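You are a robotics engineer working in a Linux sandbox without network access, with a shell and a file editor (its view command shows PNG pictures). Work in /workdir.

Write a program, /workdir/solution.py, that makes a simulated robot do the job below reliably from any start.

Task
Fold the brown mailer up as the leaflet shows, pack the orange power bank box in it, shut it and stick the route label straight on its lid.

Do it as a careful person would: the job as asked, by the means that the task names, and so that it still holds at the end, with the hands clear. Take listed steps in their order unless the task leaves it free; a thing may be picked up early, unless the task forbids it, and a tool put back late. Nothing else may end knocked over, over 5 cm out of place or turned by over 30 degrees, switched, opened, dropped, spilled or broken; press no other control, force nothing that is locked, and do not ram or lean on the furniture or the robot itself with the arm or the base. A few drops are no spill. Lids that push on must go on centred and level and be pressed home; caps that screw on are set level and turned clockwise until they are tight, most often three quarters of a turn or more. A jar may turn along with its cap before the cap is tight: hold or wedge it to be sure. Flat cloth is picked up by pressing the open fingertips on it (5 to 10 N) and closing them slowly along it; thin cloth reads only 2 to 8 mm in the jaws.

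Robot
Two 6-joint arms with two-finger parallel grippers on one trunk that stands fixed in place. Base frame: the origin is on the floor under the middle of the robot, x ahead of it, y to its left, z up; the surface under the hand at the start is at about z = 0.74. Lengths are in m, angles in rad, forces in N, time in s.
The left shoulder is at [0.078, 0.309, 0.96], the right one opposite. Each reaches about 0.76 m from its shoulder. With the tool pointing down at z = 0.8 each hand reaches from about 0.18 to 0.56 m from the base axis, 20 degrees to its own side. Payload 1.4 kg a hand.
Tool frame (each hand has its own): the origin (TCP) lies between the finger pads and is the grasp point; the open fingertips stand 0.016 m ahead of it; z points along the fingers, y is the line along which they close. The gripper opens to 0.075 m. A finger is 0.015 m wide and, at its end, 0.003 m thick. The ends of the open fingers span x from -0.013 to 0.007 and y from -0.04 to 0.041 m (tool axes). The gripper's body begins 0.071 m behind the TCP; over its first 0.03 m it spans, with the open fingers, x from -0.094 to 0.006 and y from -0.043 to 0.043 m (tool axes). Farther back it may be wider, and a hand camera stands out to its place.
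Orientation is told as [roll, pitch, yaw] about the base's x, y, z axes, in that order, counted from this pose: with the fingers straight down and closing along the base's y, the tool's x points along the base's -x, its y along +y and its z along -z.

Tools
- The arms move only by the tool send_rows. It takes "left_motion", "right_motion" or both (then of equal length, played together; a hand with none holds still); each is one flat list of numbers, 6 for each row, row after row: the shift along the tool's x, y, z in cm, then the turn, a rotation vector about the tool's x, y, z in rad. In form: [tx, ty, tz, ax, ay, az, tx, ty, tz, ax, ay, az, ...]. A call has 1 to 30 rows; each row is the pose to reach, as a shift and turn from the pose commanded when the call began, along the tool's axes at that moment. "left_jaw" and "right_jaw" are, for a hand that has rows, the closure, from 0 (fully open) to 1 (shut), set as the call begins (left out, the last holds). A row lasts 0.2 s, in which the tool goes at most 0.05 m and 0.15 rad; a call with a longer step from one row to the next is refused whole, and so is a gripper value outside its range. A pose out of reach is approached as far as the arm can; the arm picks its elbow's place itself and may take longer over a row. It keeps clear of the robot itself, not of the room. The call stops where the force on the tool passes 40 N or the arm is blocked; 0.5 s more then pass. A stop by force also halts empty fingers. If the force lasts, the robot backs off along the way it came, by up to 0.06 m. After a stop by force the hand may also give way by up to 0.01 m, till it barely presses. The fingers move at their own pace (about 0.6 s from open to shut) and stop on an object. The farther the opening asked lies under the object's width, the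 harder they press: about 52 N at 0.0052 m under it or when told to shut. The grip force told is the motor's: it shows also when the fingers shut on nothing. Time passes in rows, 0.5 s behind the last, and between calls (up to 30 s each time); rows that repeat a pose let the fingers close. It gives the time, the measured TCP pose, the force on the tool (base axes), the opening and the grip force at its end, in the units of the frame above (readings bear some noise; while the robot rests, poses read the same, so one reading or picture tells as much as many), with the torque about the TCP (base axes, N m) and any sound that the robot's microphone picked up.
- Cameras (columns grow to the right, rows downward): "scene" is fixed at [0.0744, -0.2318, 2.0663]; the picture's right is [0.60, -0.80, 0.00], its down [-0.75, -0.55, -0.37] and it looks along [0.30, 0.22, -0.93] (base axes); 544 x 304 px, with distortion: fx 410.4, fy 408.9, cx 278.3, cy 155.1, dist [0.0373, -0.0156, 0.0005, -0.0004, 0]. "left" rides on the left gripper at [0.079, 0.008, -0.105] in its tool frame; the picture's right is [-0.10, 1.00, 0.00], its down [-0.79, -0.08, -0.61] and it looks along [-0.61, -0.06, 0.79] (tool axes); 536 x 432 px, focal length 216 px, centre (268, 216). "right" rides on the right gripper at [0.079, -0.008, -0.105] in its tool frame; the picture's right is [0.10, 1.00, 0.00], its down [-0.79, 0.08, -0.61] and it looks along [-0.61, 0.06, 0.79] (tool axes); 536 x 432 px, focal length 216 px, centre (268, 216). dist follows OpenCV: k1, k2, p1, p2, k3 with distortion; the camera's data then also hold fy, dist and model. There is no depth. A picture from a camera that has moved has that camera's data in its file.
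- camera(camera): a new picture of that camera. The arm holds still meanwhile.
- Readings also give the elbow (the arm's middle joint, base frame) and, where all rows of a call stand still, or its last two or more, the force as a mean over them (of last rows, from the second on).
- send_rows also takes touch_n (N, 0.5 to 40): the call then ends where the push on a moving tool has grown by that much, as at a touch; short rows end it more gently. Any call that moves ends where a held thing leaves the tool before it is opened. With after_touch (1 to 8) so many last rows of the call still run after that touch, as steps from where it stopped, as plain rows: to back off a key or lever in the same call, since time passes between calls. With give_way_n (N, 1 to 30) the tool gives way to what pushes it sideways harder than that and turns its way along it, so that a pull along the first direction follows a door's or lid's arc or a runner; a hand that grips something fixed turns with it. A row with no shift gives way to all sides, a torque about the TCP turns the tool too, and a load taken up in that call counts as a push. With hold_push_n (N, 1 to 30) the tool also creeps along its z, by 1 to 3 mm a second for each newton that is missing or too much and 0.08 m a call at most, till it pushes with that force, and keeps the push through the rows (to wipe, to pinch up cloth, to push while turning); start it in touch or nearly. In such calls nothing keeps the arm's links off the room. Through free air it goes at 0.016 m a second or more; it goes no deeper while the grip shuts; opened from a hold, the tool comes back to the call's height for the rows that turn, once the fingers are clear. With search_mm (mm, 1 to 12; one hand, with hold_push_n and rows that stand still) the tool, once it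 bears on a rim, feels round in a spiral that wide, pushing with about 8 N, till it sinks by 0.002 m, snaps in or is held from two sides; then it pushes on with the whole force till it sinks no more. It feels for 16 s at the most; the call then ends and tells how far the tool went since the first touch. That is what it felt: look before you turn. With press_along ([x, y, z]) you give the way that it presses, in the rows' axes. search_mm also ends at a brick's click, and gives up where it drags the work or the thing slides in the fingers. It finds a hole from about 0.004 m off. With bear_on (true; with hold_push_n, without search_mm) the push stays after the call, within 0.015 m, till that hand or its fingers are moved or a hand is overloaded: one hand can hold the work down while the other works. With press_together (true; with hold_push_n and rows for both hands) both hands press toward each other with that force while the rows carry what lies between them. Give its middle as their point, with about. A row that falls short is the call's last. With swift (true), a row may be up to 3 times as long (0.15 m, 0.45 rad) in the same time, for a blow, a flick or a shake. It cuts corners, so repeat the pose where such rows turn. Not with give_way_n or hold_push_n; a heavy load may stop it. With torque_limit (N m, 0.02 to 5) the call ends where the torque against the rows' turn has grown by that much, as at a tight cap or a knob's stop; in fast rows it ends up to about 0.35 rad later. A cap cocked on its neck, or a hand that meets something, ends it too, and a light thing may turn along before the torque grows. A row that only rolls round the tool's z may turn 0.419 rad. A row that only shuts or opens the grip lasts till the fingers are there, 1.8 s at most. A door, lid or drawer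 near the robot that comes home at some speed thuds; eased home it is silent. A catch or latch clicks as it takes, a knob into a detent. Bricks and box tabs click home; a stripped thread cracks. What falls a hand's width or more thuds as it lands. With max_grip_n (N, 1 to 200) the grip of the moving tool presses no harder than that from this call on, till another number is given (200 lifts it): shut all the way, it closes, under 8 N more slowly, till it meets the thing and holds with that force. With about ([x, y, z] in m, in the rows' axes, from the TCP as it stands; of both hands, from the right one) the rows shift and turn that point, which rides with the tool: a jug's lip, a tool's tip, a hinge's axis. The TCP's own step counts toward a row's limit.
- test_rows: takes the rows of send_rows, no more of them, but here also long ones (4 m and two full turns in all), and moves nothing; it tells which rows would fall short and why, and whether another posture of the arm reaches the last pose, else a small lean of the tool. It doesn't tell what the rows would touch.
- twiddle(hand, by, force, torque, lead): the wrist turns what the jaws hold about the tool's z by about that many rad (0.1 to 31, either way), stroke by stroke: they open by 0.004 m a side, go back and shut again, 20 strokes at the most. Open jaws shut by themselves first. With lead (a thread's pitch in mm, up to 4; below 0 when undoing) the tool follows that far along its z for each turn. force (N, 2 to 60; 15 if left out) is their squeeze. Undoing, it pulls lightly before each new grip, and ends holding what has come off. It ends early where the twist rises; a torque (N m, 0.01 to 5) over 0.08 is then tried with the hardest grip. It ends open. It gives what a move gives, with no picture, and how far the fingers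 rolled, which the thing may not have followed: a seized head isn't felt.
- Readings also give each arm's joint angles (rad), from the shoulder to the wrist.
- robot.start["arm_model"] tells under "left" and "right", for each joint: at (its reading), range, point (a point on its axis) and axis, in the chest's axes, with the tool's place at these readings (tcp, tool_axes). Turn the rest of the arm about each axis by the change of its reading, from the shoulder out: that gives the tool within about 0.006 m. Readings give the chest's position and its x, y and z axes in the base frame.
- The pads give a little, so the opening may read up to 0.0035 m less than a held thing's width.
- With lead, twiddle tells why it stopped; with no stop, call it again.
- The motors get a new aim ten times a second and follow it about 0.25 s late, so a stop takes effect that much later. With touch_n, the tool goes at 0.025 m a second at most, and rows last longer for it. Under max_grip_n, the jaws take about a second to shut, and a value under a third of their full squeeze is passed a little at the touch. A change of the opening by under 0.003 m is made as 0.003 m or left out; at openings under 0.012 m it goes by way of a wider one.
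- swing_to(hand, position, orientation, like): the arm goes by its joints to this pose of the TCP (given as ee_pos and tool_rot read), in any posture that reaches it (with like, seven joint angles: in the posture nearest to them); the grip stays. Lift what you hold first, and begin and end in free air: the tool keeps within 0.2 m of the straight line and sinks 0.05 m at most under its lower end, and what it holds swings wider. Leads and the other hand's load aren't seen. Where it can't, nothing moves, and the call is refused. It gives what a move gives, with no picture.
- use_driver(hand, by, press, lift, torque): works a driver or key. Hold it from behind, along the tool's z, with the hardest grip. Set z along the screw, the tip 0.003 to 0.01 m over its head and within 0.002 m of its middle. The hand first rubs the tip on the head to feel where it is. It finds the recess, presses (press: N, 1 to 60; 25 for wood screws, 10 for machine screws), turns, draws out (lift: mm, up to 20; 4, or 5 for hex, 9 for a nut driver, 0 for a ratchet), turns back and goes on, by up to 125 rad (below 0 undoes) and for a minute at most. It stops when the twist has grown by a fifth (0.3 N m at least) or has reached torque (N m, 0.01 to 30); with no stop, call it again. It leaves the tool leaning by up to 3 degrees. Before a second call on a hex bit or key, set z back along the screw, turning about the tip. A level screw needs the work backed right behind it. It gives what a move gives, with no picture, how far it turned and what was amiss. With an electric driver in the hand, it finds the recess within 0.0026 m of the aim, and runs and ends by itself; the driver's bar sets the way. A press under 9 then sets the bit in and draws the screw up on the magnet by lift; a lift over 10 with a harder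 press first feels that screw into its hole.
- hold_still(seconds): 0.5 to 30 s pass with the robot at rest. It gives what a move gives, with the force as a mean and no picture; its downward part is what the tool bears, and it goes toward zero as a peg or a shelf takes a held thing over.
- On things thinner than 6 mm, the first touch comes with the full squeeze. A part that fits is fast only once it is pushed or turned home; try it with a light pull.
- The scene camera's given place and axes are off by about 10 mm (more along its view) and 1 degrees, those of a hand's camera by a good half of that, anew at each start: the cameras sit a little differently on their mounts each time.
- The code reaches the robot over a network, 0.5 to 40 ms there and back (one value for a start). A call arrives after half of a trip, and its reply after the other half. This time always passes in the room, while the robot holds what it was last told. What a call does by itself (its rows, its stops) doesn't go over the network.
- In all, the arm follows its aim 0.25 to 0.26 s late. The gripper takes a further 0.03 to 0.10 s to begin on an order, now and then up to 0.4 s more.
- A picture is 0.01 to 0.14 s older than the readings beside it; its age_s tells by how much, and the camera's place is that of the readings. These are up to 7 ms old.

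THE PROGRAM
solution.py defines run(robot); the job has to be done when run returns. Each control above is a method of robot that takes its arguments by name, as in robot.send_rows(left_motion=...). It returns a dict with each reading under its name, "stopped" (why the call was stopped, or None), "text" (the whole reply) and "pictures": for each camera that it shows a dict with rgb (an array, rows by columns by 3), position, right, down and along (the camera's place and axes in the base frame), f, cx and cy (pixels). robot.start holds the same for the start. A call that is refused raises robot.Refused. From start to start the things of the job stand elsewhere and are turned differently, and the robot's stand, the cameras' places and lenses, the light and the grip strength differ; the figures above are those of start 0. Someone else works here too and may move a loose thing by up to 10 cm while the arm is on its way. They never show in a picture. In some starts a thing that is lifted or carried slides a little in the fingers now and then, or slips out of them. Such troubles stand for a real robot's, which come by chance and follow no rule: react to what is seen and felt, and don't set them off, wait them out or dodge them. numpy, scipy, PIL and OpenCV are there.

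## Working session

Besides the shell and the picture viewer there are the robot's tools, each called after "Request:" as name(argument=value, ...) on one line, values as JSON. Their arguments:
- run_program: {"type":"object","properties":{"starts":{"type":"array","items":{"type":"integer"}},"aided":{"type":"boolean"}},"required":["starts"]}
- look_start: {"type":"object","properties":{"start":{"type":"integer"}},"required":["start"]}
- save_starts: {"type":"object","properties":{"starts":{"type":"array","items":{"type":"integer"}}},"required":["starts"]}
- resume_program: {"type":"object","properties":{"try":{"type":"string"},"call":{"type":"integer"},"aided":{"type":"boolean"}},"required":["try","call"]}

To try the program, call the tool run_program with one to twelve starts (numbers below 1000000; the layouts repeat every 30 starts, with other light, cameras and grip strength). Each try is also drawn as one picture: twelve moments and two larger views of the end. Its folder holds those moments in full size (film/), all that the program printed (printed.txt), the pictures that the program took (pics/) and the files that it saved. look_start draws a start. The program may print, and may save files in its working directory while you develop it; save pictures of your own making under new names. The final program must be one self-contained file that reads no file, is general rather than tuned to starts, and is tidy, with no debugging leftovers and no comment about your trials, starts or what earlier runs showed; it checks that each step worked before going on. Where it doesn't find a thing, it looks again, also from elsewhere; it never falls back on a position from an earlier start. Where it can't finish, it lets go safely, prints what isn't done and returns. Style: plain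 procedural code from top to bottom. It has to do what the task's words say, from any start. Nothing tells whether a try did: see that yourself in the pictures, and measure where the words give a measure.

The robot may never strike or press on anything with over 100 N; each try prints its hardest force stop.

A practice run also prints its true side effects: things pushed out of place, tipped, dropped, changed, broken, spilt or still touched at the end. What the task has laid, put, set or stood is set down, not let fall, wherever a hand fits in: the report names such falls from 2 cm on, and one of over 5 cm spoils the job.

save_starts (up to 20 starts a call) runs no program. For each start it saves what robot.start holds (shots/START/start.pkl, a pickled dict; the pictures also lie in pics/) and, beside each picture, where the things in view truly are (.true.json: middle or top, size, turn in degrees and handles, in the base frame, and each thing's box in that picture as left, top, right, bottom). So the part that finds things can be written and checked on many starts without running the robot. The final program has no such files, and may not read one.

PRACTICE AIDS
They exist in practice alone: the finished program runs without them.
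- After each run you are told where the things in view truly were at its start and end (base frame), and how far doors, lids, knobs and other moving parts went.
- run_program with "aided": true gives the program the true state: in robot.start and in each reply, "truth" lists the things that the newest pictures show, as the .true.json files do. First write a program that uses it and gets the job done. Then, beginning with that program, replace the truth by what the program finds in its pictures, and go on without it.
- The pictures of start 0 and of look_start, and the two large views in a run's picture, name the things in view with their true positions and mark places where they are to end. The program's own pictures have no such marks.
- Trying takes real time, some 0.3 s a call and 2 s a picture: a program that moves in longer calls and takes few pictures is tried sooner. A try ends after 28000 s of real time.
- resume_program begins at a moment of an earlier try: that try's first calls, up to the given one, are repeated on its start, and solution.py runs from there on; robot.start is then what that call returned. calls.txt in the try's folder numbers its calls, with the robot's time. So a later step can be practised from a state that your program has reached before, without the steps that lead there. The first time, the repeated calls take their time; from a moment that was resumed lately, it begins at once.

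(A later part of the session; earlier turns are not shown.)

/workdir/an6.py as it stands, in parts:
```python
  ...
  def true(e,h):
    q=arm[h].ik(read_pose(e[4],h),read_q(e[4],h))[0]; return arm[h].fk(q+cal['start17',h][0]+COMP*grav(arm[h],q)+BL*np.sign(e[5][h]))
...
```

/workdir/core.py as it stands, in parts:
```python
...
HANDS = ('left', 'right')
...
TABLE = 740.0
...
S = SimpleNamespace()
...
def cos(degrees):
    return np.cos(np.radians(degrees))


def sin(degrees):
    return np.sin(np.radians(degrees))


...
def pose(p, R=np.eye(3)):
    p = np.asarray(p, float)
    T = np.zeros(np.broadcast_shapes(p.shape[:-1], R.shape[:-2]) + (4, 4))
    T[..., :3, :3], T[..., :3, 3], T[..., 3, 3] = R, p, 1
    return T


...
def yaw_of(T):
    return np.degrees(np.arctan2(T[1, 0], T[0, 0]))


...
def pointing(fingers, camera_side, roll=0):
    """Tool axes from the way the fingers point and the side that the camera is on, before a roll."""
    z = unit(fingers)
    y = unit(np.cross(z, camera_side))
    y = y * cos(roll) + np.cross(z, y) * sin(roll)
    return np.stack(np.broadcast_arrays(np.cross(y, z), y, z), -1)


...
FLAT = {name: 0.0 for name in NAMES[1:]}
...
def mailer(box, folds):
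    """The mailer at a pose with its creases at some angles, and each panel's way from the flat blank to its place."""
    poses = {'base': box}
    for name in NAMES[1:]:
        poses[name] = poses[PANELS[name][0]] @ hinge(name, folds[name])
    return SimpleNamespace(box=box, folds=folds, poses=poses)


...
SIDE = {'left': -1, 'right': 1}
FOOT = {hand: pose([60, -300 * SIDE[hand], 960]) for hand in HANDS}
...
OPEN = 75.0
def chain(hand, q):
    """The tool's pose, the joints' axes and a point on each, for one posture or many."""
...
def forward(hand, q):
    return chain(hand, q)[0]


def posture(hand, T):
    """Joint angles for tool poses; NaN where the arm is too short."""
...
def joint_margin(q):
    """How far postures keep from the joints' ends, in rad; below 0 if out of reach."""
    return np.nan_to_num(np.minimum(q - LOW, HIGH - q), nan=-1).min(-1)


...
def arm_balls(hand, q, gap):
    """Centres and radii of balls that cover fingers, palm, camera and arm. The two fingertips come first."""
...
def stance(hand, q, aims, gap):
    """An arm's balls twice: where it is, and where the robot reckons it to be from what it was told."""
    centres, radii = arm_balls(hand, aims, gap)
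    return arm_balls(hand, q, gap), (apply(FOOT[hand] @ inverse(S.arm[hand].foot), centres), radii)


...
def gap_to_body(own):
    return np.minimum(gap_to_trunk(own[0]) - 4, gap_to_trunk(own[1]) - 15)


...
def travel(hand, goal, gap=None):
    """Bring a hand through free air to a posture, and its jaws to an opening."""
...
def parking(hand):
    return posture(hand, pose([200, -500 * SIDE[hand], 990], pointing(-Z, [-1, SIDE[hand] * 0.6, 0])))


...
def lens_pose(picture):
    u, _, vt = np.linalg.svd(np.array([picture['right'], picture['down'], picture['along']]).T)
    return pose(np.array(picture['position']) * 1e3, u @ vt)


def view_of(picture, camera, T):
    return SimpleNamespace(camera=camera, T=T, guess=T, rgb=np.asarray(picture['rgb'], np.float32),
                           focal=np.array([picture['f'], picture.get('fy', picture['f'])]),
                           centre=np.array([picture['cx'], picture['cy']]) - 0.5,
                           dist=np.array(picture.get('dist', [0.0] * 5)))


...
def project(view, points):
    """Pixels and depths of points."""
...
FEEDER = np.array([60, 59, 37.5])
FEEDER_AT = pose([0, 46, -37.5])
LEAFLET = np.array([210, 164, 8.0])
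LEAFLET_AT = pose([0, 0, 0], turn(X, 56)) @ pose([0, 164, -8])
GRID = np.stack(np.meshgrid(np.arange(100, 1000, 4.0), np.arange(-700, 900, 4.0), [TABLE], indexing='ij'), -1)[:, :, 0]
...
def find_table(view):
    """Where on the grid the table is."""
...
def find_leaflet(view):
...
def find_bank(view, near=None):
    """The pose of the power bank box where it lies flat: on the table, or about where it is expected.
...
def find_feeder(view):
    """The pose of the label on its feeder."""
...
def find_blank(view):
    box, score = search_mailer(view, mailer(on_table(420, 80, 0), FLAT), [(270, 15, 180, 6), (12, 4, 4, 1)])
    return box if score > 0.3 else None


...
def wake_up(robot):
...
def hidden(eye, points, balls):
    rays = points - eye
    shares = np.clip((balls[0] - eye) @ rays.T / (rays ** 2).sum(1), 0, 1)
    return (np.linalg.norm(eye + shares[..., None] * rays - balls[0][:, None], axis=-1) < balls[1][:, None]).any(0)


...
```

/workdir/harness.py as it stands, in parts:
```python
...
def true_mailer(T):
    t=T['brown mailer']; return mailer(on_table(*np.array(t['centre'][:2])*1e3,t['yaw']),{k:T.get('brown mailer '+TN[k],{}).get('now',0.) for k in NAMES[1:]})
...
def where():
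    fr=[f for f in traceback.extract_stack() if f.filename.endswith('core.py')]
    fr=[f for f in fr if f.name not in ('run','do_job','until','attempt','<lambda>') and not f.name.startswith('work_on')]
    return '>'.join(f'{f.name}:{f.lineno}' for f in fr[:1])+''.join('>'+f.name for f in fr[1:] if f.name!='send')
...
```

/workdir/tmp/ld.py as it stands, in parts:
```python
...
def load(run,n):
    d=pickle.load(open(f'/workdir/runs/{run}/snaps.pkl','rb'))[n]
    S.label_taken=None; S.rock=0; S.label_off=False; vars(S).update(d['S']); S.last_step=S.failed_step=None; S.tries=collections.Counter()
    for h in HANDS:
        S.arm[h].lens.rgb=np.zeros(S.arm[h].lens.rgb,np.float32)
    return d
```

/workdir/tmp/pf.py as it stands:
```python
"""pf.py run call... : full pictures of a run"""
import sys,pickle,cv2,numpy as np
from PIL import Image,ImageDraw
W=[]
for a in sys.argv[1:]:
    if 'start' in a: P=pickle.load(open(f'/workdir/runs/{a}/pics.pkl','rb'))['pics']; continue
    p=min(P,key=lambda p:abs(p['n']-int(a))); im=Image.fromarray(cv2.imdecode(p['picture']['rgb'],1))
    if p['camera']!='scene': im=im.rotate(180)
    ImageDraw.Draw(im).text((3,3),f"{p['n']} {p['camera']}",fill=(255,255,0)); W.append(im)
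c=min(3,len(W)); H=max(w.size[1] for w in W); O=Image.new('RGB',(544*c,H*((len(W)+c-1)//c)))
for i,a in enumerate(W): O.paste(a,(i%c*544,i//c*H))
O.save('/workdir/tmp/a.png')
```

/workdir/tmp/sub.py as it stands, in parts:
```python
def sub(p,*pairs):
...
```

```bash
cd /workdir && cat > tmp/t_park.py <<'E'
import sys,pickle,glob,numpy as np
sys.path.insert(0,'/workdir')
from core import *
import core
class R: pass
def cands(hand):
    bearing,out,height=(a.reshape(-1,1) for a in np.meshgrid(np.arange(55,146,10),[200,245,300],[990,1040,1100]))
    d=cos(bearing)*X-SIDE[hand]*sin(bearing)*Y
    T=pose(FOOT[hand][:3,3]*[1,1,0]+out*d+height*Z, pointing(-Z,-d,24*-SIDE[hand]*0))
    return posture(hand,T),np.c_[bearing,out,height]
pts=np.stack(np.meshgrid(np.arange(240,600,25.),np.arange(-330,640,25.),[TABLE+20]),-1).reshape(-1,3)
w=np.where(np.abs(pts[:,1]-100)<260,1,0.3); w/=w.sum()
for d in sys.argv[1:]:
    r=R()
    if 'start' in d:
        r.start=pickle.load(open('shots/0/start.pkl','rb')); wake_up(r)
        import json; S.scene=lens_pose(json.load(open(f'runs/{d}/pics/000_scene.json')))
    else:
        r.start=pickle.load(open(f'shots/{d}/start.pkl','rb')); wake_up(r)
    out=[]
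    for hand in HANDS:
        def hid(q):
            c,rad=arm_balls(hand,q,75)
            _,_,p=chain(hand,q)
            c=np.vstack([c,np.linspace(p[1],p[2],5)]); rad=np.r_[rad,[50]*5]
            return (hidden(S.scene[:3,3],pts,(c,rad))*w).sum()
        q,o=cands(hand)
        ok=joint_margin(q)>0.1
        ok&=gap_to_body(stance(hand,q,q,75))>25
        h=np.array([hid(a) if k else 9 for a,k in zip(q,ok)])
        i=np.argmin(h+0.01*np.linalg.norm(q-parking(hand),axis=1))
        out.append(f'{hand} now {hid(parking(hand)):.2f} best {h[i]:.2f} {o[i]} ok {ok.sum()}')
    print(d,S.scene[:3,3].round(),' | '.join(out))
print(parking('left').round(2),parking('right').round(2))
E
python tmp/t_park.py 0 1 10 15 20 100 103 108 163 168 186 90019 500001 500004 500009 100_start147 100_start138 099_start121 099_start126
```

```text
0 [  74. -232. 2066.] left now 0.00 best 0.00 [ 65 245 990] ok 27 | right now 0.00 best 0.00 [ 55 245 990] ok 27
1 [ 168.  173. 1827.] left now 0.01 best 0.00 [ 65 245 990] ok 27 | right now 0.00 best 0.00 [ 55 245 990] ok 27
10 [ 365.  321. 1793.] left now 0.00 best 0.00 [ 55 200 990] ok 27 | right now 0.00 best 0.00 [ 55 245 990] ok 27
15 [ 397. -295. 1811.] left now 0.00 best 0.00 [ 55 245 990] ok 27 | right now 0.00 best 0.00 [ 55 245 990] ok 27
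20 [ 132.  391. 1805.] left now 0.03 best 0.00 [ 75 245 990] ok 27 | right now 0.00 best 0.00 [ 55 245 990] ok 27
100 [  -3. -271. 1696.] left now 0.00 best 0.00 [ 55 245 990] ok 27 | right now 0.00 best 0.00 [ 55 245 990] ok 27
103 [ 357.  557. 1495.] left now 0.01 best 0.00 [ 55 200 990] ok 27 | right now 0.00 best 0.00 [ 55 245 990] ok 27
108 [-143.  482. 1478.] left now 0.61 best 0.21 [135 300 990] ok 27 | right now 0.00 best 0.00 [ 55 245 990] ok 27
163 [ 360.  626. 1596.] left now 0.01 best 0.00 [ 55 200 990] ok 27 | right now 0.00 best 0.00 [ 55 245 990] ok 27
168 [ 310. -680. 1503.] left now 0.00 best 0.00 [ 55 245 990] ok 27 | right now 0.00 best 0.00 [ 55 245 990] ok 27
186 [  92.  593. 1462.] left now 0.76 best 0.00 [ 85 245 990] ok 27 | right now 0.00 best 0.00 [ 55 245 990] ok 27
90019 [  18.  608. 1638.] left now 0.44 best 0.00 [ 95 245 990] ok 27 | right now 0.00 best 0.00 [ 55 245 990] ok 27
500001 [ 211.  588. 1662.] left now 0.07 best 0.00 [ 75 245 990] ok 27 | right now 0.00 best 0.00 [ 55 245 990] ok 27
500004 [ 126.  829. 1780.] left now 0.25 best 0.00 [ 75 200 990] ok 27 | right now 0.00 best 0.00 [ 55 245 990] ok 27
500009 [ 109. -707. 1362.] left now 0.00 best 0.00 [ 55 245 990] ok 27 | right now 0.89 best 0.00 [ 85 245 990] ok 27
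100_start147 [ 150.  830. 1251.] left now 0.54 best 0.00 [ 85 245 990] ok 27 | right now 0.00 best 0.00 [ 55 245 990] ok 27
100_start138 [ 534. -910. 1386.] left now 0.00 best 0.00 [ 55 245 990] ok 27 | right now 0.00 best 0.00 [ 55 245 990] ok 27
099_start121 [ 288. -753. 1317.] left now 0.00 best 0.00 [ 55 245 990] ok 27 | right now 0.24 best 0.00 [ 65 245 990] ok 27
099_start126 [  -9. -789. 1901.] left now 0.00 best 0.00 [ 55 245 990] ok 27 | right now 0.13 best 0.00 [ 85 245 990] ok 27
[-0.9   0.05  1.74  1.36  1.57 -0.36] [-0.9   0.05  1.74  1.36  1.57 -0.36]
```

```bash
cd /workdir && PYTHONPATH=tmp python - <<'E'
from sub import sub
sub('c_',('''def parking(hand):
    return posture(hand, pose([200, -500 * SIDE[hand], 990], pointing(-Z, [-1, SIDE[hand] * 0.6, 0])))


def park(hand, gap=None):
    if np.abs(S.arm[hand].q - parking(hand)).max() > 0.15:
        travel(hand, parking(hand), gap)
''','''def parking(hand):
    """A posture beside the trunk, swung out as far as it takes to leave the scene camera a clear view of the work."""
    work = GRID[35:125:6, 95:325:6].reshape(-1, 3)
    weights = np.where(np.abs(work[:, 1] - 100) < 260, 1, 0.3)

    def cost(q):
        balls, (_, shoulder, elbow, *_) = arm_balls(hand, q, OPEN), chain(hand, q)[2]
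        balls = np.vstack([balls[0], np.linspace(shoulder, elbow, 5)]), np.r_[balls[1], [50] * 5] + 10
        return np.average(hidden(S.scene[:3, 3], work, balls), weights=weights) - 0.06 * q[0]

    return min((np.array([-swing, 0.05, 1.74, 1.36, 1.57, -0.36]) for swing in np.arange(0.9, 2.3, 0.1)), key=cost)


def park(hand, gap=None):
    if np.abs(S.arm[hand].q - S.arm[hand].parking).max() > 0.15:
        travel(hand, S.arm[hand].parking, gap)
'''))
sub('f_',('''        arm.lost = True
''','''        arm.lost, arm.parking = True, parking(hand)
'''))
E
python build.py; cat > tmp/t_park.py <<'E'
import sys,pickle,glob,numpy as np
sys.path.insert(0,'/workdir')
from core import *
class R: pass
print(GRID[35:125:6, 95:325:6].reshape(-1, 3).min(0),GRID[35:125:6, 95:325:6].reshape(-1, 3).max(0))
for d in sys.argv[1:]:
    r=R()
    if 'start' in d:
        r.start=pickle.load(open('shots/0/start.pkl','rb')); wake_up(r)
        import json; S.scene=lens_pose(json.load(open(f'runs/{d}/pics/000_scene.json')))
    else:
        r.start=pickle.load(open(f'shots/{d}/start.pkl','rb')); wake_up(r)
    print(d,S.scene[:3,3].round(),[(round(parking(h)[0],2),forward(h,parking(h))[:3,3].round().tolist(),round(float(gap_to_body(stance(h,parking(h),parking(h),75))))) for h in HANDS])
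E
python tmp/t_park.py 0 1 10 15 20 100 103 108 163 168 186 90019 500001 500004 500009 100_start147 100_start138 099_start121 099_start126; grep -n "parking" harness.py dry.py tmp/*.py | grep -v core_099 | head
```

```text
[ 240. -320.  740.] [576. 592. 740.]
0 [  74. -232. 2066.] [(np.float64(-0.9), [199.0, 499.0, 989.0], 93), (np.float64(-0.9), [199.0, -499.0, 989.0], 93)]
1 [ 168.  173. 1827.] [(np.float64(-0.9), [199.0, 499.0, 989.0], 93), (np.float64(-0.9), [199.0, -499.0, 989.0], 93)]
10 [ 365.  321. 1793.] [(np.float64(-0.9), [199.0, 499.0, 989.0], 93), (np.float64(-0.9), [199.0, -499.0, 989.0], 93)]
15 [ 397. -295. 1811.] [(np.float64(-0.9), [199.0, 499.0, 989.0], 93), (np.float64(-0.9), [199.0, -499.0, 989.0], 93)]
20 [ 132.  391. 1805.] [(np.float64(-1.2), [133.0, 531.0, 989.0], 98), (np.float64(-0.9), [199.0, -499.0, 989.0], 93)]
100 [  -3. -271. 1696.] [(np.float64(-0.9), [199.0, 499.0, 989.0], 93), (np.float64(-0.9), [199.0, -499.0, 989.0], 93)]
103 [ 357.  557. 1495.] [(np.float64(-1.0), [178.0, 512.0, 989.0], 98), (np.float64(-0.9), [199.0, -499.0, 989.0], 93)]
108 [-143.  482. 1478.] [(np.float64(-0.9), [199.0, 499.0, 989.0], 93), (np.float64(-0.9), [199.0, -499.0, 989.0], 93)]
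163 [ 360.  626. 1596.] [(np.float64(-1.0), [178.0, 512.0, 989.0], 98), (np.float64(-0.9), [199.0, -499.0, 989.0], 93)]
168 [ 310. -680. 1503.] [(np.float64(-0.9), [199.0, 499.0, 989.0], 93), (np.float64(-0.9), [199.0, -499.0, 989.0], 93)]
186 [  92.  593. 1462.] [(np.float64(-1.5), [62.0, 543.0, 989.0], 102), (np.float64(-0.9), [199.0, -499.0, 989.0], 93)]
90019 [  18.  608. 1638.] [(np.float64(-1.8), [-10.0, 532.0, 989.0], 91), (np.float64(-0.9), [199.0, -499.0, 989.0], 93)]
500001 [ 211.  588. 1662.] [(np.float64(-1.2), [133.0, 531.0, 989.0], 98), (np.float64(-0.9), [199.0, -499.0, 989.0], 93)]
500004 [ 126.  829. 1780.] [(np.float64(-1.4), [86.0, 541.0, 989.0], 103), (np.float64(-0.9), [199.0, -499.0, 989.0], 93)]
500009 [ 109. -707. 1362.] [(np.float64(-0.9), [199.0, 499.0, 989.0], 93), (np.float64(-1.6), [38.0, -542.0, 989.0], 99)]
100_start147 [ 150.  830. 1251.] [(np.float64(-1.5), [62.0, 543.0, 989.0], 102), (np.float64(-0.9), [199.0, -499.0, 989.0], 93)]
100_start138 [ 534. -910. 1386.] [(np.float64(-0.9), [199.0, 499.0, 989.0], 93), (np.float64(-0.9), [199.0, -499.0, 989.0], 93)]
099_start121 [ 288. -753. 1317.] [(np.float64(-0.9), [199.0, 499.0, 989.0], 93), (np.float64(-1.1), [156.0, -523.0, 989.0], 97)]
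099_start126 [  -9. -789. 1901.] [(np.float64(-0.9), [199.0, 499.0, 989.0], 93), (np.float64(-1.5), [62.0, -543.0, 989.0], 102)]
tmp/core_old.py:657:def parking(hand):
tmp/core_old.py:662:    if np.abs(S.arm[hand].q - parking(hand)).max() > 0.15:
tmp/core_old.py:663:        travel(hand, parking(hand), gap)
tmp/r.py:4:S.arm['right'].q=parking('right')
tmp/t_park.py:13:    print(d,S.scene[:3,3].round(),[(round(parking(h)[0],2),forward(h,parking(h))[:3,3].round().tolist(),round(float(gap_to_body(stance(h,parking(h),parking(h),75))))) for h in HANDS])
tmp/t_reach.py:11:    for h in HANDS: S.arm[h].q=parking(h)
```

```bash
cd /workdir && PYTHONPATH=tmp python - <<'E'
from sub import sub
sub('c_',('''        return np.average(hidden(S.scene[:3, 3], work, balls), weights=weights) - 0.06 * q[0]

    return min((np.array([-swing, 0.05, 1.74, 1.36, 1.57, -0.36]) for swing in np.arange(0.9, 2.3, 0.1)), key=cost)
''','''        return np.average(hidden(S.scene[:3, 3], work, balls), weights=weights) - 0.06 * q[0] + 0.2 * q[1]

    return min((np.array([-swing, 0.05 + lean, 1.74 - 1.2 * lean, 1.36 + 0.2 * lean, 1.57, -0.36])
                for swing in np.arange(0.9, 2.35, 0.1) for lean in (0, 0.25, 0.5)), key=cost)
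'''))
E
python build.py; python tmp/t_park.py 0 20 108 186 90019 500004 500009 100_start147 099_start126
cat > tmp/t_side.py <<'E'
# finders on saved starts with side cameras
import sys,pickle,json,numpy as np
sys.path.insert(0,'/workdir')
from core import *
class R: pass
for d in sys.argv[1:]:
    r=R(); r.start=pickle.load(open(f'shots/{d}/start.pkl','rb')); wake_up(r)
    tr=json.load(open(f'shots/{d}/pics/000_scene.true.json'))
    v=view_of(r.start['pictures']['scene'],'scene',S.scene)
    S.table=find_table(v); S.edges = GRID[S.table].min(0)[:2], GRID[S.table].max(0)[:2]
    f=lambda T: None if T is None else (T[:2,3].round().tolist(),round(float(yaw_of(T))))
    L=find_leaflet(v); F=find_feeder(v); B=find_blank(v)
    if L is not None: S.things['leaflet']=(L@LEAFLET_AT,LEAFLET)
    if F is not None: S.things['feeder']=(F@FEEDER_AT,FEEDER)
    if B is not None: S.mailer=mailer(B,FLAT)
    K=find_bank(v)
    print(d,np.r_[S.edges],'leaf',f(L),'label',f(F),'blank',f(B),'bank',f(K))
    print('    ',[(t['name'][:12],(np.array(t.get('middle',t.get('top')))[:2]*1e3).round().tolist(),t.get('turn')) for t in (tr if isinstance(tr,list) else tr['things'])])
E
python tmp/t_side.py 103 108 163 168 186 90019 500001 500004 500009
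```

```text
[ 240. -320.  740.] [576. 592. 740.]
0 [  74. -232. 2066.] [(np.float64(-0.9), [199.0, 499.0, 989.0], 93), (np.float64(-0.9), [199.0, -499.0, 989.0], 93)]
20 [ 132.  391. 1805.] [(np.float64(-1.2), [133.0, 531.0, 989.0], 98), (np.float64(-0.9), [199.0, -499.0, 989.0], 93)]
108 [-143.  482. 1478.] [(np.float64(-2.3), [-195.0, 562.0, 976.0], 118), (np.float64(-0.9), [199.0, -499.0, 989.0], 93)]
186 [  92.  593. 1462.] [(np.float64(-1.5), [62.0, 543.0, 989.0], 102), (np.float64(-0.9), [199.0, -499.0, 989.0], 93)]
90019 [  18.  608. 1638.] [(np.float64(-1.8), [-10.0, 532.0, 989.0], 91), (np.float64(-0.9), [199.0, -499.0, 989.0], 93)]
500004 [ 126.  829. 1780.] [(np.float64(-1.4), [86.0, 541.0, 989.0], 103), (np.float64(-0.9), [199.0, -499.0, 989.0], 93)]
500009 [ 109. -707. 1362.] [(np.float64(-0.9), [199.0, 499.0, 989.0], 93), (np.float64(-1.6), [38.0, -542.0, 989.0], 99)]
100_start147 [ 150.  830. 1251.] [(np.float64(-1.5), [62.0, 543.0, 989.0], 102), (np.float64(-0.9), [199.0, -499.0, 989.0], 93)]
099_start126 [  -9. -789. 1901.] [(np.float64(-0.9), [199.0, 499.0, 989.0], 93), (np.float64(-1.5), [62.0, -543.0, 989.0], 102)]
103 [ 312. -700.  996.  360.] leaf ([814.0, -71.0], -95) label None blank ([499.0, -44.0], -122) bank ([426.0, 162.0], 2)Traceback (most recent call last):
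  File "/workdir/tmp/t_side.py", line 18, in <module>
    print('    ',[(t['name'][:12],(np.array(t.get('middle',t.get('top')))[:2]*1e3).round().tolist(),t.get('turn')) for t in (tr if isinstance(tr,list) else tr['things'])])
                                   ~~~~~~~~~~~~~~~~~~~~~~~~~~~~~~~~~~~~~~^^^^
IndexError: too many indices for array: array is 0-dimensional, but 1 were indexed
```

```bash
cd /workdir && head -c 900 shots/103/pics/000_scene.true.json; echo; sed -i 's/^    print(.    .,\[(t.*$/    print("    ",[(t["name"][:12],t.get("middle") or t.get("top"),t.get("turn")) for t in (tr if isinstance(tr,list) else tr["things"])])/' tmp/t_side.py; python tmp/t_side.py 103 108 163 168 186 90019 500001 500004 500009
```

```text
{"time_s": 0.0, "things": [{"name": "brown mailer", "centre": [0.493, -0.025, 0.741], "size": [0.176, 0.103, 0.003], "yaw": -123.0, "tilt": 0, "foot_top_z": [0.74, 0.743], "box": [237, 155, 307, 215]}, {"name": "orange power bank box", "centre": [0.423, 0.179, 0.755], "size": [0.11, 0.05, 0.03], "yaw": 1.0, "tilt": 0, "foot_top_z": [0.74, 0.77], "box": [260, 238, 315, 274]}, {"name": "brown mailer inside", "top": [0.496, -0.027, 0.743], "size": [0.132, 0.076], "yaw": -123.0}, {"name": "route label", "centre": [0.41, -0.364, 0.815], "size": [0.06, 0.074, 0.0], "yaw": -126.0, "tilt": 0, "foot_top_z": [0.815, 0.816]}, {"name": "brown mailer right inner wall", "centre": [0.393, -0.178, 0.741], "handles": [[0.382, -0.196, 0.741]], "moves": "turns", "axis": [-0.84, 0.54, 0.0], "pivot": [0.409, -0.154, 0.741], "now": -0.0, "shut_open": [90.0, 0.0]}, {"name": "brown mailer right wall top", "cent
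103 [ 312. -700.  996.  360.] leaf ([814.0, -71.0], -95) label None blank ([499.0, -44.0], -122) bank ([426.0, 162.0], 2)
     [('brown mailer', None, None), ('orange power', None, None), ('brown mailer', [0.496, -0.027, 0.743], None), ('route label', None, None), ('brown mailer', None, None), ('brown mailer', None, None), ('brown mailer', None, None), ('brown mailer', None, None), ('brown mailer', None, None), ('brown mailer', None, None), ('label feeder', None, None), ('brown mailer', None, None), ('brown mailer', None, None), ('brown mailer', None, None), ('brown mailer', None, None), ('brown mailer', None, None)]
108 [ 260. -696.  988.  608.] leaf ([735.0, -104.0], -74) label ([535.0, -362.0], -112) blank ([510.0, -81.0], 79) bank None
     [('brown mailer', None, None), ('orange power', None, None), ('brown mailer', [0.505, -0.079, 0.743], None), ('route label', None, None), ('label feeder', None, None), ('brown mailer', None, None), ('brown mailer', None, None), ('brown mailer', None, None)]
163 [ 328. -692.  996.  324.] leaf ([825.0, -56.0], -96) label ([430.0, -369.0], -126) blank ([510.0, -32.0], -122) bank ([439.0, 172.0], 1)
     [('brown mailer', None, None), ('orange power', None, None), ('brown mailer', [0.496, -0.027, 0.743], None), ('route label', None, None), ('label feeder', None, None), ('brown mailer', None, None), ('brown mailer', None, None)]
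168 [ 392. -556.  988.  824.] leaf ([731.0, -99.0], -75) label ([526.0, -355.0], -112) blank ([506.0, -78.0], 78) bank ([765.0, 730.0], -6)
     [('brown mailer', None, None), ('orange power', None, None), ('brown mailer', [0.505, -0.079, 0.743], None), ('route label', None, None), ('brown mailer', None, None), ('brown mailer', None, None), ('brown mailer', None, None), ('brown mailer', None, None), ('brown mailer', None, None), ('brown mailer', None, None), ('brown mailer', None, None), ('brown mailer', None, None), ('brown mailer', None, None), ('brown mailer', None, None), ('brown mailer', None, None), ('brown mailer', None, None)]
186 [ 208. -696.  944.  628.] leaf ([664.0, -179.0], -91) label None blank ([454.0, -29.0], -33) bank ([400.0, 308.0], -50)
     [('brown mailer', None, None), ('orange power', None, None), ('brown mailer', [0.455, -0.017, 0.743], None), ('route label', None, None), ('brown mailer', None, None), ('brown mailer', None, None), ('brown mailer', None, None), ('brown mailer', None, None), ('brown mailer', None, None), ('brown mailer', None, None), ('brown mailer', None, None), ('brown mailer', None, None), ('brown mailer', None, None), ('brown mailer', None, None), ('brown mailer', None, None), ('brown mailer', None, None)]
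90019 [212.  92. 952. 804.] leaf ([683.0, 110.0], -89) label None blank ([413.0, 237.0], -28) bank ([375.0, 556.0], 38)
     [('brown mailer', None, None), ('orange power', None, None), ('brown mailer', [0.41, 0.234, 0.743], None), ('route label', None, None), ('brown mailer', None, None), ('brown mailer', None, None), ('brown mailer', None, None), ('brown mailer', None, None), ('brown mailer', None, None), ('brown mailer', None, None), ('brown mailer', None, None), ('brown mailer', None, None), ('brown mailer', None, None), ('brown mailer', None, None), ('brown mailer', None, None), ('brown mailer', None, None)]
500001 [ 176. -600.  892.  756.] leaf ([619.0, 132.0], -101) label ([497.0, -284.0], -71) blank ([300.0, 162.0], -149) bank ([422.0, 429.0], 81)
     [('brown mailer', None, None), ('orange power', None, None), ('brown mailer', [0.294, 0.176, 0.743], None), ('route label', None, None), ('label feeder', None, None), ('brown mailer', None, None), ('brown mailer', None, None), ('brown mailer', None, None), ('brown mailer', None, None), ('brown mailer', None, None), ('brown mailer', None, None), ('brown mailer', None, None), ('brown mailer', None, None)]
500004 [ 212. -700.  956.  592.] leaf ([716.0, 1.0], -94) label None blank ([390.0, 24.0], -111) bank ([278.0, 226.0], -5)
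     [('brown mailer', None, None), ('orange power', None, None), ('brown mailer', [0.386, 0.035, 0.743], None), ('route label', None, None), ('brown mailer', None, None), ('brown mailer', None, None), ('brown mailer', None, None), ('brown mailer', None, None), ('brown mailer', None, None), ('brown mailer', None, None), ('brown mailer', None, None), ('brown mailer', None, None), ('brown mailer', None, None), ('brown mailer', None, None), ('brown mailer', None, None), ('brown mailer', None, None)]
500009 [ 236. -536.  996.  780.] leaf ([750.0, -89.0], -82) label ([437.0, -298.0], -112) blank ([495.0, -22.0], -12) bank ([362.0, 293.0], 16)
     [('brown mailer', None, None), ('orange power', None, None), ('brown mailer', [0.467, -0.047, 0.743], None), ('route label', None, None), ('brown mailer', None, None), ('brown mailer', None, None), ('brown mailer', None, None), ('brown mailer', None, None), ('brown mailer', None, None), ('brown mailer', None, None), ('brown mailer', None, None), ('brown mailer', None, None), ('label feeder', None, None), ('brown mailer', None, None), ('brown mailer', None, None), ('brown mailer', None, None)]
```

```bash
cd /workdir && grep -n "S.table\|S.edges\|within_table" src/*.py; sed -n '/^def work_on_lid/,$p' src/l_lid.py; sed -n 80,100p src/d_vision.py; grep '^==\|^!!' runs/100_start138/log.txt | cut -c1-150 | head -70
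```

```text
src/d_vision.py:216:    return camera, np.c_[whole, (np.radians(creases).T * CARRIERS[edges.owners])[:, 1:]]
src/d_vision.py:287:    return (within_table(ends) > 10) & (ends[..., 0] < S.things['leaflet'][0][0, 3] - 90)
src/e_room.py:30:def within_table(points):
src/e_room.py:32:    low, high = S.edges
src/e_room.py:59:        spot = cv2.boxFilter(sample(orange, project(view, GRID + 25 * Z)[0]) * shrunk(S.table, 5), -1, (21, 21))
src/e_room.py:83:        sample(dark.astype(np.float32), top), -1, (41, 41))) * cv2.erode(S.table.astype(np.uint8), np.ones((9, 9)))
src/g_observe.py:38:    S.table = find(find_table, 'the table')
src/g_observe.py:39:    S.edges = GRID[S.table].min(0)[:2], GRID[S.table].max(0)[:2]
src/h_carry.py:100:    return np.minimum(distance[cells[..., 0], cells[..., 1]].min(-1), within_table(boxes[..., :3, 3]) - 35)
src/h_carry.py:245:            return [3 * ease(hand, ways, 0, blocks_of(S.mailer)), 3 * within_table(ways[0].p),
src/i_walls.py:6:    return [ease(hand, ways, 70), headroom(55, **k), within_table(ways[0].p) - 5]
src/i_walls.py:88:                               ease('right', straddle_ways(m, **k), OPEN), within_table(straddle_ways(m, **k)[-1].p) - 10],
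src/i_walls.py:93:    return search(lambda **k: [ease('right', prop_ways(m, **k)), within_table(prop_ways(m, **k)[-1].p) - 10,
src/k_bank.py:62:                within_table(ends).min(1) - 25, gap_to_blocks((ends, np.full(3, 40)), others), ends[..., 1].min(1) - 495]
def work_on_lid():
    if S.mailer.folds['lid'] > 80 and S.packed and S.tries[check_lid] < 3:
        return attempt(check_lid)
    if S.mailer.folds['lid'] > 33 and S.packed and S.failed_step != open_lid:
        return attempt(open_lid)
    if not S.packed or S.failed_step or S.last_step == open_lid:
        goal = station_for_lid()
        if goal is not S.mailer.box:
            return attempt(carry_by_side, goal)
    if S.arm['left'].busy:
        return attempt(let_go, 'left', 30, 65)
    if not S.packed:
        return attempt(pack_bank)
    for mark in SIGN:
        if S.mailer.folds['wing' + mark] <= 70:
            return attempt(fold_wing, mark)
    attempt(shut_lid)


    for reach, step, turns, turn_step in stages:
        blur = max(0.5, 0.4 * step / pixel_size(view, frame))
        within, without = blurred(inside, blur), blurred(outside, blur)
        shifts = np.arange(-reach, reach + step / 2, step)
        grid = np.stack(np.meshgrid(shifts, shifts, [0]), -1).reshape(-1, 1, 3)
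        begin, best = frame, -1
        for yaw in np.arange(-turns, turns + turn_step / 2, turn_step):
            turned = nudged(begin, np.r_[0, 0, 0, Z * np.radians(yaw)])
            points, outward = outline(turned)
            pixels, margin = project(view, points + grid)[0], outward * (0.6 + 1.5 * blur)
            scores = (sample(within, pixels - margin) * sample(without, pixels + margin)).sum(1) / max(len(points), 1)
            if scores.max() > best:
                best, frame = scores.max(), nudged(turned, np.r_[grid[scores.argmax(), 0], 0, 0, 0])
    return frame, best


def block_outline(view, T, half, count=60):
    corners = apply(T, np.array(list(itertools.product((-1, 1), repeat=3))) * half)
    ring = corners[cv2.convexHull(project(view, corners)[0].astype(np.float32), returnPoints=False).ravel()]
    sides = np.roll(ring, -1, 0) - ring
    ends = np.cumsum(np.linalg.norm(sides, axis=1))
== 79 park_bank at (510,-81,78) t=132 cpu=19
== 90 shove_blank at (510,-81,78) t=156 cpu=20
== 96 pinch_front at (470,-62,64) t=167 cpu=22
== 110 pinch_front at (467,-59,64) t=190 cpu=24
== 124 pinch_front at (463,-57,63) t=214 cpu=25
!! 132 pinch_front went wrong: stopped in row 2 (right hand): the force on the tool passed its limit at 40 N (the readings are from after the stop); t
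== 148 pinch_front at (457,-54,62) t=253 cpu=29
== 164 pinch_front at (459,-57,64) t=278 cpu=30
== 180 pinch_front at (457,-56,64) t=303 cpu=31
!! 189 pinch_front went wrong: stopped in row 2 (right hand): the force on the tool passed its limit at 40 N (the readings are from after the stop); t
== 205 pinch_front at (453,-55,64) t=339 cpu=35
== 221 pinch_front at (455,-56,65) t=362 cpu=37
== 237 pinch_front at (451,-54,65) t=385 cpu=38
== 253 pinch_front at (447,-53,64) t=409 cpu=39
== 269 pinch_front at (445,-51,64) t=433 cpu=40
== 285 carry_by_front (410,60,0) at (442,-50,64) t=456 cpu=42
== 314 fold_front at (422,81,2) t=500 cpu=45
== 330 raise_back at (428,76,2) t=539 cpu=47
== 357 fold_back at (432,58,2) t=590 cpu=49
== 386 carry_by_front (410,20,-85) at (433,59,3) t=634 cpu=52
== 401 carry_by_front (410,20,-85) at (431,65,-41) t=657 cpu=56
== 415 fold_ear front ear- at (408,24,-85) t=687 cpu=62
== 439 fold_ear back ear- at (409,22,-85) t=732 cpu=64
== 455 nudge_back at (407,21,-84) t=760 cpu=66
== 462 roll_side - at (405,22,-84) t=774 cpu=66
== 505 let_go right 30 55 at (403,16,-84) t=829 cpu=68
== 508 carry_by_side (410,120,-92) at (403,16,-84) t=832 cpu=70
== 522 fold_ear front ear+ at (409,115,-93) t=853 cpu=71
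== 538 fold_ear back ear+ at (411,116,-93) t=880 cpu=72
== 554 roll_side + at (412,116,-93) t=907 cpu=74
== 599 carry_by_side (425,170,-72) at (410,114,-94) t=965 cpu=85
== 603 let_go left 30 65 at (427,162,-73) t=983 cpu=89
== 606 pack_bank at (427,162,-73) t=991 cpu=94
!! 608 pack_bank went wrong: the power bank box is not where it was
== 629 pack_bank at (429,168,-72) t=1051 cpu=114
!! 629 pack_bank went wrong: there is no room for the hand
== 640 pack_bank at (429,168,-72) t=1086 cpu=134
!! 640 pack_bank went wrong: there is no room for the hand
== 651 pack_bank at (429,169,-72) t=1122 cpu=153
!! 651 pack_bank went wrong: there is no room for the hand
== 662 pack_bank at (429,169,-72) t=1158 cpu=174
!! 662 pack_bank went wrong: there is no room for the hand
== 673 pack_bank at (429,169,-72) t=1194 cpu=195
!! 673 pack_bank went wrong: there is no room for the hand
== 684 pack_bank at (429,168,-72) t=1231 cpu=216
!! 684 pack_bank went wrong: there is no room for the hand
== 695 pack_bank at (429,168,-72) t=1268 cpu=235
!! 695 pack_bank went wrong: there is no room for the hand
== 706 pack_bank at (429,167,-72) t=1303 cpu=255
!! 706 pack_bank went wrong: there is no room for the hand
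== 717 pack_bank at (429,169,-72) t=1339 cpu=277
!! 717 pack_bank went wrong: there is no room for the hand
== 728 pack_bank at (429,169,-72) t=1377 cpu=298
!! 728 pack_bank went wrong: there is no room for the hand
== 739 pack_bank at (429,167,-72) t=1414 cpu=316
!! 739 pack_bank went wrong: there is no room for the hand
== 750 pack_bank at (429,168,-72) t=1448 cpu=333
!! 750 pack_bank went wrong: there is no room for the hand
== 761 pack_bank at (429,169,-72) t=1481 cpu=352
!! 761 pack_bank went wrong: there is no room for the hand
!! 772 Not done: the mailer is not packed and shut
```

```bash
cd /workdir && cat tmp/ld.py; cat harness.py | head -120
```

```text
import sys,pickle,os
os.environ['OMP_NUM_THREADS']='1'
sys.path.insert(0,'/workdir')
import core,harness
from core import *
from harness import I
def load(run,n):
    d=pickle.load(open(f'/workdir/runs/{run}/snaps.pkl','rb'))[n]
    S.label_taken=None; S.rock=0; S.label_off=False; vars(S).update(d['S']); S.last_step=S.failed_step=None; S.tries=collections.Counter()
    for h in HANDS:
        S.arm[h].lens.rgb=np.zeros(S.arm[h].lens.rgb,np.float32)
    return d
"""dev only: logs against the truth, snapshots for resume"""
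import pickle,glob,copy,sys,time,os,traceback,io
import core
from core import *
np.set_printoptions(precision=0,suppress=True,linewidth=200)
TN={'front':'front wall','back':'back wall','lid':'lid','tuck':'tuck flap'}
for m,s in (('+','right '),('-','left ')):
    for a,b in (('front ear','front ear'),('back ear','back ear'),('outer','outer wall'),('top','wall top'),('inner','inner wall'),('wing','lid wing')): TN[a+m]=s+b
def short(k): return (''.join(w[0] for w in k.split()) if ' ' in k else k[:2])+(k[-1] if k[-1] in '+-' else '')
def true_mailer(T):
    t=T['brown mailer']; return mailer(on_table(*np.array(t['centre'][:2])*1e3,t['yaw']),{k:T.get('brown mailer '+TN[k],{}).get('now',0.) for k in NAMES[1:]})
def I(a): return '('+','.join('%.0f'%v for v in np.ravel(a))+')'
D=SimpleNamespace(n=0,t=0,truth={},fresh=set(),pics=[],snaps={},last={},box=None,obs=[],moves=[],dry=False,stop=None)
def log(*a):
    with open('log.txt','a') as f: print(*a,file=f)
def where():
    fr=[f for f in traceback.extract_stack() if f.filename.endswith('core.py')]
    fr=[f for f in fr if f.name not in ('run','do_job','until','attempt','<lambda>') and not f.name.startswith('work_on')]
    return '>'.join(f'{f.name}:{f.lineno}' for f in fr[:1])+''.join('>'+f.name for f in fr[1:] if f.name!='send')
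def changes():
    if 'brown mailer' not in D.truth: return ''
    m=true_mailer(D.truth); out=[f'{short(k)}={v:.0f}' for k,v in m.folds.items() if abs(v-D.last.get(k,0))>1.5 and not D.last.update({k:v})]
    if D.box is None: D.box=m.box
    d=inverse(D.box)@m.box
    if np.abs(d[:2,3]).max()>2 or abs(yaw_of(d))>1.5: out.append('box'+I([*d[:2,3],yaw_of(d)])); D.box=m.box
    t=D.truth['brown mailer']
    if t['tilt']>1: out.append('tilt%d'%t['tilt'])
    for k,name in (('orange power bank box','bank'),('route label','label')):
        if k in D.truth:
            t=D.truth[k]; v=np.r_[np.array(t['centre'])*1e3,t['yaw'],t['tilt']]
            if np.abs(v-D.last.get(k,0)).max()>2.5: out.append(name+I(v)); D.last[k]=v
    return ' '.join(out)
class Spy:
    def __init__(s,rb): s.rb=rb; s.start=rb.start; s.Refused=rb.Refused; s.take(rb.start)
    def take(s,r):
        if r.get('truth'): D.fresh={t['name'] for t in r['truth']}
        for t in r.get('truth',[]): D.truth[t['name']]=t
        D.t=r.get('t',D.t)
    def __getattr__(s,name):
        def f(**k):
            r=getattr(s.rb,name)(**k); D.n+=name!='test_rows'; s.take(r); notes=[l[:400 if 'out of reach' in l else 120] for l in r.get('text','').split('\n') if re.search('heard|out of reach|stopped',l)]
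            hs=[h for h in HANDS if h+'_motion' in k]; tips=[]
            for h in hs:
                arm=S.arm[h]; keep=arm.read; arm.read=np.array(r[h+'_joint angles'])[JOINTS]
                if 'brown mailer' in D.truth: tips.append(h[0]+I(apply(inverse(true_mailer(D.truth).box)@tool_pose(h),TIP))+'e'+I(apply(tool_pose(h),TIP)-apply(forward(h,arm.q),TIP))+'g%.0f/%.0f'%(r[h+'_finger_gap']*1e3,r[h+'_finger_force'])+(' F'+I(r[h+'_contact_force']) if np.linalg.norm(r[h+'_contact_force'])>22 else ''))
                D.moves.append(dict(n=D.n,hand=h,aim=arm.aim.copy(),lead=np.copy(arm.lead),read=arm.read,push=arm.push,where=where(),rows=len(k[h+'_motion'])//6,stop=r['stopped'])); L=np.abs(arm.aim+arm.lead-arm.read)
                if L.max()>.1 and tips: tips[-1]+=' L%d:%.0f'%(L.argmax(),L.max()*100)
                arm.read=keep
            c=changes()
            if name!='camera' or c: log(' ',D.n,where(),*tips,c,*notes)
            if name=='camera':
                c=k['camera']; p=dict(r['pictures'][c]); p['rgb']=cv2.imencode('.png',np.asarray(p['rgb']))[1]
                D.pics.append(dict(n=D.n,camera=c,picture=p,T=S.scene if c=='scene' else tool_pose(c)@S.arm[c].mount,truth=copy.deepcopy(D.truth),fresh=set(D.fresh),where=where()))
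            return r
        return f
def state():
    d={k:v for k,v in vars(S).items() if k not in ('robot','last_step','failed_step','tries')}; d['arm']={h:SimpleNamespace(**{k:v for k,v in vars(a).items() if k!='lens'}) for h,a in S.arm.items()}
    for h,a in S.arm.items(): d['arm'][h].lens=SimpleNamespace(**{k:v for k,v in vars(a.lens).items()}); d['arm'][h].lens.rgb=a.lens.rgb.shape
    return copy.deepcopy(d)
def snap(): D.snaps[D.n]=dict(S=state(),truth=copy.deepcopy(D.truth),t=D.t)
def save(): pickle.dump(D.snaps,open('snaps.pkl','wb')); pickle.dump(D.moves,open('moves.pkl','wb')); pickle.dump(dict(pics=D.pics,obs=D.obs),open('pics.pkl','wb'))
def wrap_fn(name,make): setattr(core,name,make(getattr(core,name)))
def errors():
    if 'brown mailer' not in D.truth: return ''
    t=true_mailer(D.truth); d=inverse(t.box)@S.mailer.box
    return 'err'+I([*d[:2,3],yaw_of(d)])+' '+' '.join(f"{short(k)}{v:.0f}/{S.mailer.folds[k]:.0f}"+('' if 'brown mailer '+TN[k] in D.fresh else '?') for k,v in t.folds.items() if abs(v-S.mailer.folds[k])>3.5 or k=='front' and v<30)
class Stop(Exception): pass
def _attempt(f):
    def g(step,*a):
        if D.stop and D.stop(step.__name__,a): raise Stop()
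        snap(); log('==',D.n,step.__name__,*[I([*x[:2,3],yaw_of(x)]) if np.ndim(x) else x for x in a],'at',I([*S.mailer.box[:2,3],yaw_of(S.mailer.box)]),'t=%.0f cpu=%.0f'%(D.t,time.process_time())); f(step,*a)
    return g
def _observe(f):
    def g(*a,**k):
        n=D.n
        try: f(*a,**k)
        finally: log('  obs',D.n,''.join(p['camera'][0] for p in D.pics if p['n']>n),errors())
    return g
def _track(f):
    def g(views,m,spread):
        r=f(views,m,spread); D.obs.append(dict(n=D.n,count=len(views),box=m.box,folds=m.folds,spread=spread,fit=(r.mailer.box,r.mailer.folds)))
        mf=[misfit(v,r.mailer) for v in views]
        if max(mf)>.02 or r.count<80: log('    fit',r.count,np.round(mf,3).tolist())
        return r
    return g
def _agreed(f):
    def g(p):
        os_=p.options if isinstance(p.options,tuple) else [p.options]
        log('    plan %.0f'%p.room,*[f'{k}={v:.0f}' for o in os_ for k,v in (o if isinstance(o,dict) else {'_':o}).items()]); return f(p)
    return g
def _solve(f):
    def g(s,t,b):
        r=f(s,t,b)
        if len(t)==2 and r>1.1: pickle.dump((s,t,b,S.arm),open('badcal.pkl','wb'))
        if len(t)==2: log('    calibration',len(s),[v is not None for v in t.values()],'misfit %.2f'%r,errors())
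        return r
    return g
def _print(*a): print(D.n,*a); log('!!',D.n,*a)
def install():
    for n,w in (('attempt',_attempt),('observe',_observe),('track_mailer',_track),('agreed',_agreed),('solve_calibration',_solve)): wrap_fn(n,w)
    core.print=_print
def stages(first):
    fs=[core.fold_walls,core.fold_sides,core.pack_and_shut,core.label_lid]
    return lambda: [f() for f in fs[first:]]
def main(robot,res=None,stop=None,job=None):
    install(); D.stop=stop; spy=Spy(robot)
    try:
        if not res: core.run(spy)
        else:
            d=pickle.load(open(f'/workdir/runs/{res[0]}/snaps.pkl','rb'))[res[1]]; D.n=res[1]; now=dict(D.truth); D.truth={**d['truth'],**now}
            st=pickle.load(open('/workdir/shots/%d/start.pkl'%(int(res[0].split('start')[1])%30),'rb'))
            S.label_taken=None; S.rock=0; S.label_off=False; vars(S).update(d['S']); S.robot=spy; S.last_step=S.failed_step=None; S.tries=collections.Counter(); S.clicks=0
            for h in HANDS: vars(S.arm[h]).setdefault('mishaps',np.zeros((0,6)))
            for h in HANDS:
                if hasattr(S.arm[h],'lens'): S.arm[h].lens.rgb=np.zeros(S.arm[h].lens.rgb,np.float32)
                else: S.arm[h].lens=view_of(st['pictures'][h],h,S.arm[h].mount)
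            if 'fixed' not in d['S']:
                S.fixed={}
                for mk,v in S.locked.items():
                    if v: note_locked(mk)
```

```bash
cd /workdir && sed -n 120,140p harness.py; cat > tmp/t_bank.py <<'E'
# whole-table find_bank on pictures of earlier runs: error against the truth, and score
import sys,pickle,glob,numpy as np
sys.path.insert(0,'/workdir/tmp')
from ld import *
import cv2
rng=np.random.default_rng(0)
last=[0]
so=core.search_outline
def spy(*a):
    r=so(*a); last[0]=r[1]; return r
core.search_outline=spy
rows=[]
for run in sys.argv[1:]:
    try: snaps=pickle.load(open(f'/workdir/runs/{run}/snaps.pkl','rb')); P=pickle.load(open(f'/workdir/runs/{run}/pics.pkl','rb'))['pics']
    except Exception as e: continue
    ns=sorted(snaps)
    if not ns: continue
    P=[p for p in P if p['n']>=ns[0]-3 and abs(p['truth']['orange power bank box']['centre'][2]-0.755)<0.002]
    pick=[p for p in P if 'bank' in p['where'] or 'find' in p['where']][:8]+[P[i] for i in rng.choice(len(P),min(8,len(P)),replace=False)]
    for p in pick:
        n=max([k for k in ns if k<=p['n']] or ns[:1]); load(run,n)
        S.mailer=harness.true_mailer(p['truth'])
        pic=dict(p['picture']); pic['rgb']=cv2.imdecode(pic['rgb'],1)
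        v=view_of(pic,p['camera'],p['T']); t=p['truth']['orange power bank box']; c=np.array(t['centre'])*1e3
        last[0]=-1; T=core.find_bank(v)
        vis='orange power bank box' in p['fresh']
        px=project(v,c)[0]; inside=(px>10).all() and (px<np.array(v.rgb.shape[1::-1])-10).all()
        e=None if T is None else np.linalg.norm(T[:2,3]-c[:2])
        rows.append((run,p['n'],p['camera'],vis and inside,last[0],e))
import collections
good=[r for r in rows if r[5] is not None and r[5]<15]; bad=[r for r in rows if r[5] is not None and r[5]>=15]; miss=[r for r in rows if r[5] is None and r[3]]
print(len(rows),'good',len(good),np.percentile([r[4] for r in good],[0,5,10,25,50]).round(2).tolist())
print('false',len(bad)); [print('  ',r[:4],'%.2f %.0f'%r[4:]) for r in bad]
print('missed',len(miss)); [print('  ',r[:3],'%.2f'%r[4]) for r in miss]
print('weak'); [print('  ',r[:4],'%.2f %.0f'%r[4:]) for r in good if r[4]<.62]
E
time python tmp/t_bank.py $(ls runs | grep '^\(098\|099\|100\)_')
```

```text
                    if v: note_locked(mk)
                if S.mailer.folds['lid']>77: S.fixed|={'lid': 90.5, 'tuck': 88, 'wing+': 90, 'wing-': 90}
                S.mailer=folded(S.mailer,S.fixed)
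            old={h:S.arm[h].read for h in HANDS}; take_readings(robot.start); log('resumed: joints differ %.0f'%(max(np.abs(old[h]-S.arm[h].read).max() for h in HANDS)*1e3),errors())
            try: (job or core.do_job)(); print('Done.')
            except Failed as e: _print('Not done:',e)
    except Stop: snap(); log('== stop',D.n,'t=%.0f cpu=%.0f'%(D.t,time.process_time()))
    finally:
        snap(); save(); log('end',D.n,'t=%.0f cpu=%.0f'%(D.t,time.process_time()))
        os.system('cp /workdir/core.py .')
317 good 207 [0.45, 0.65, 0.78, 0.84, 0.88]
false 21
   ('098_start60', 241, 'right', np.True_) 0.46 183
   ('098_start63', 495, 'left', np.False_) 0.41 307
   ('098_start71', 269, 'right', np.True_) 0.43 34
   ('098_start74', 117, 'left', np.False_) 0.43 1153
   ('098_start74', 320, 'right', np.True_) 0.42 82
   ('099_start121', 336, 'right', np.True_) 0.63 31
   ('099_start121', 206, 'left', np.True_) 0.42 53
   ('099_start121', 404, 'left', np.False_) 0.46 404
   ('099_start121', 313, 'right', np.True_) 0.57 27
   ('099_start123', 90, 'left', np.True_) 0.46 1183
   ('099_start123', 278, 'left', np.False_) 0.42 1090
   ('099_start124', 313, 'right', np.True_) 0.46 96
   ('099_start126', 316, 'right', np.True_) 0.66 68
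   ('099_start133', 355, 'right', np.True_) 0.68 17
   ('099_start133', 94, 'right', np.True_) 0.46 123
   ('099_start137', 592, 'right', np.True_) 0.51 28
   ('100_start138', 81, 'left', np.True_) 0.43 434
   ('100_start139', 344, 'right', np.True_) 0.43 244
   ('100_start144', 147, 'right', np.True_) 0.52 84
   ('100_start145', 557, 'right', np.True_) 0.65 65
   ('100_start149', 103, 'right', np.True_) 0.60 18
missed 31
   ('098_start60', 81, 'left') 0.27
   ('098_start60', 169, 'left') 0.34
   ('098_start63', 90, 'left') 0.18
   ('098_start63', 431, 'right') 0.33
   ('098_start68', 93, 'left') 0.17
   ('098_start68', 102, 'left') 0.16
   ('098_start68', 143, 'left') 0.23
   ('098_start71', 80, 'left') 0.17
   ('098_start71', 201, 'scene') 0.40
   ('098_start74', 462, 'left') 0.16
   ('098_start74', 318, 'scene') 0.02
   ('099_start121', 103, 'scene') 0.17
   ('099_start121', 161, 'scene') 0.31
   ('099_start123', 258, 'scene') 0.26
   ('099_start126', 91, 'left') 0.15
   ('099_start126', 487, 'left') 0.12
   ('099_start126', 278, 'right') 0.11
   ('099_start128', 421, 'scene') 0.25
   ('099_start136', 375, 'right') 0.33
   ('099_start136', 550, 'left') 0.35
   ('099_start136', 503, 'left') 0.18
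   ('099_start136', 531, 'left') 0.34
   ('100_start138', 616, 'scene') 0.38
   ('100_start138', 166, 'scene') 0.38
   ('100_start138', 95, 'scene') 0.38
   ('100_start138', 536, 'scene') 0.39
   ('100_start138', 427, 'right') 0.21
   ('100_start144', 451, 'left') 0.10
   ('100_start145', 521, 'right') 0.14
   ('100_start145', 659, 'right') 0.34
   ('100_start149', 197, 'scene') 0.34
weak
   ('098_start60', 90, 'left', np.True_) 0.59 1
   ('099_start126', 390, 'scene', np.True_) 0.51 4
   ('099_start128', 589, 'scene', np.True_) 0.59 2
   ('099_start133', 364, 'scene', np.False_) 0.55 2
   ('099_start133', 353, 'scene', np.False_) 0.55 2
   ('099_start133', 184, 'left', np.True_) 0.55 4
   ('099_start136', 542, 'left', np.True_) 0.45 3
   ('100_start144', 303, 'left', np.True_) 0.52 2
   ('100_start145', 433, 'left', np.True_) 0.59 2
   ('100_start146', 313, 'scene', np.True_) 0.55 6
real	0m28.191s
user	0m25.170s
sys	0m1.360s
```

```bash
cd /workdir && python tmp/pf.py 098_start60 81 098_start63 90 098_start71 80 100_start138 608 616 624
```

```text
(no output)
```

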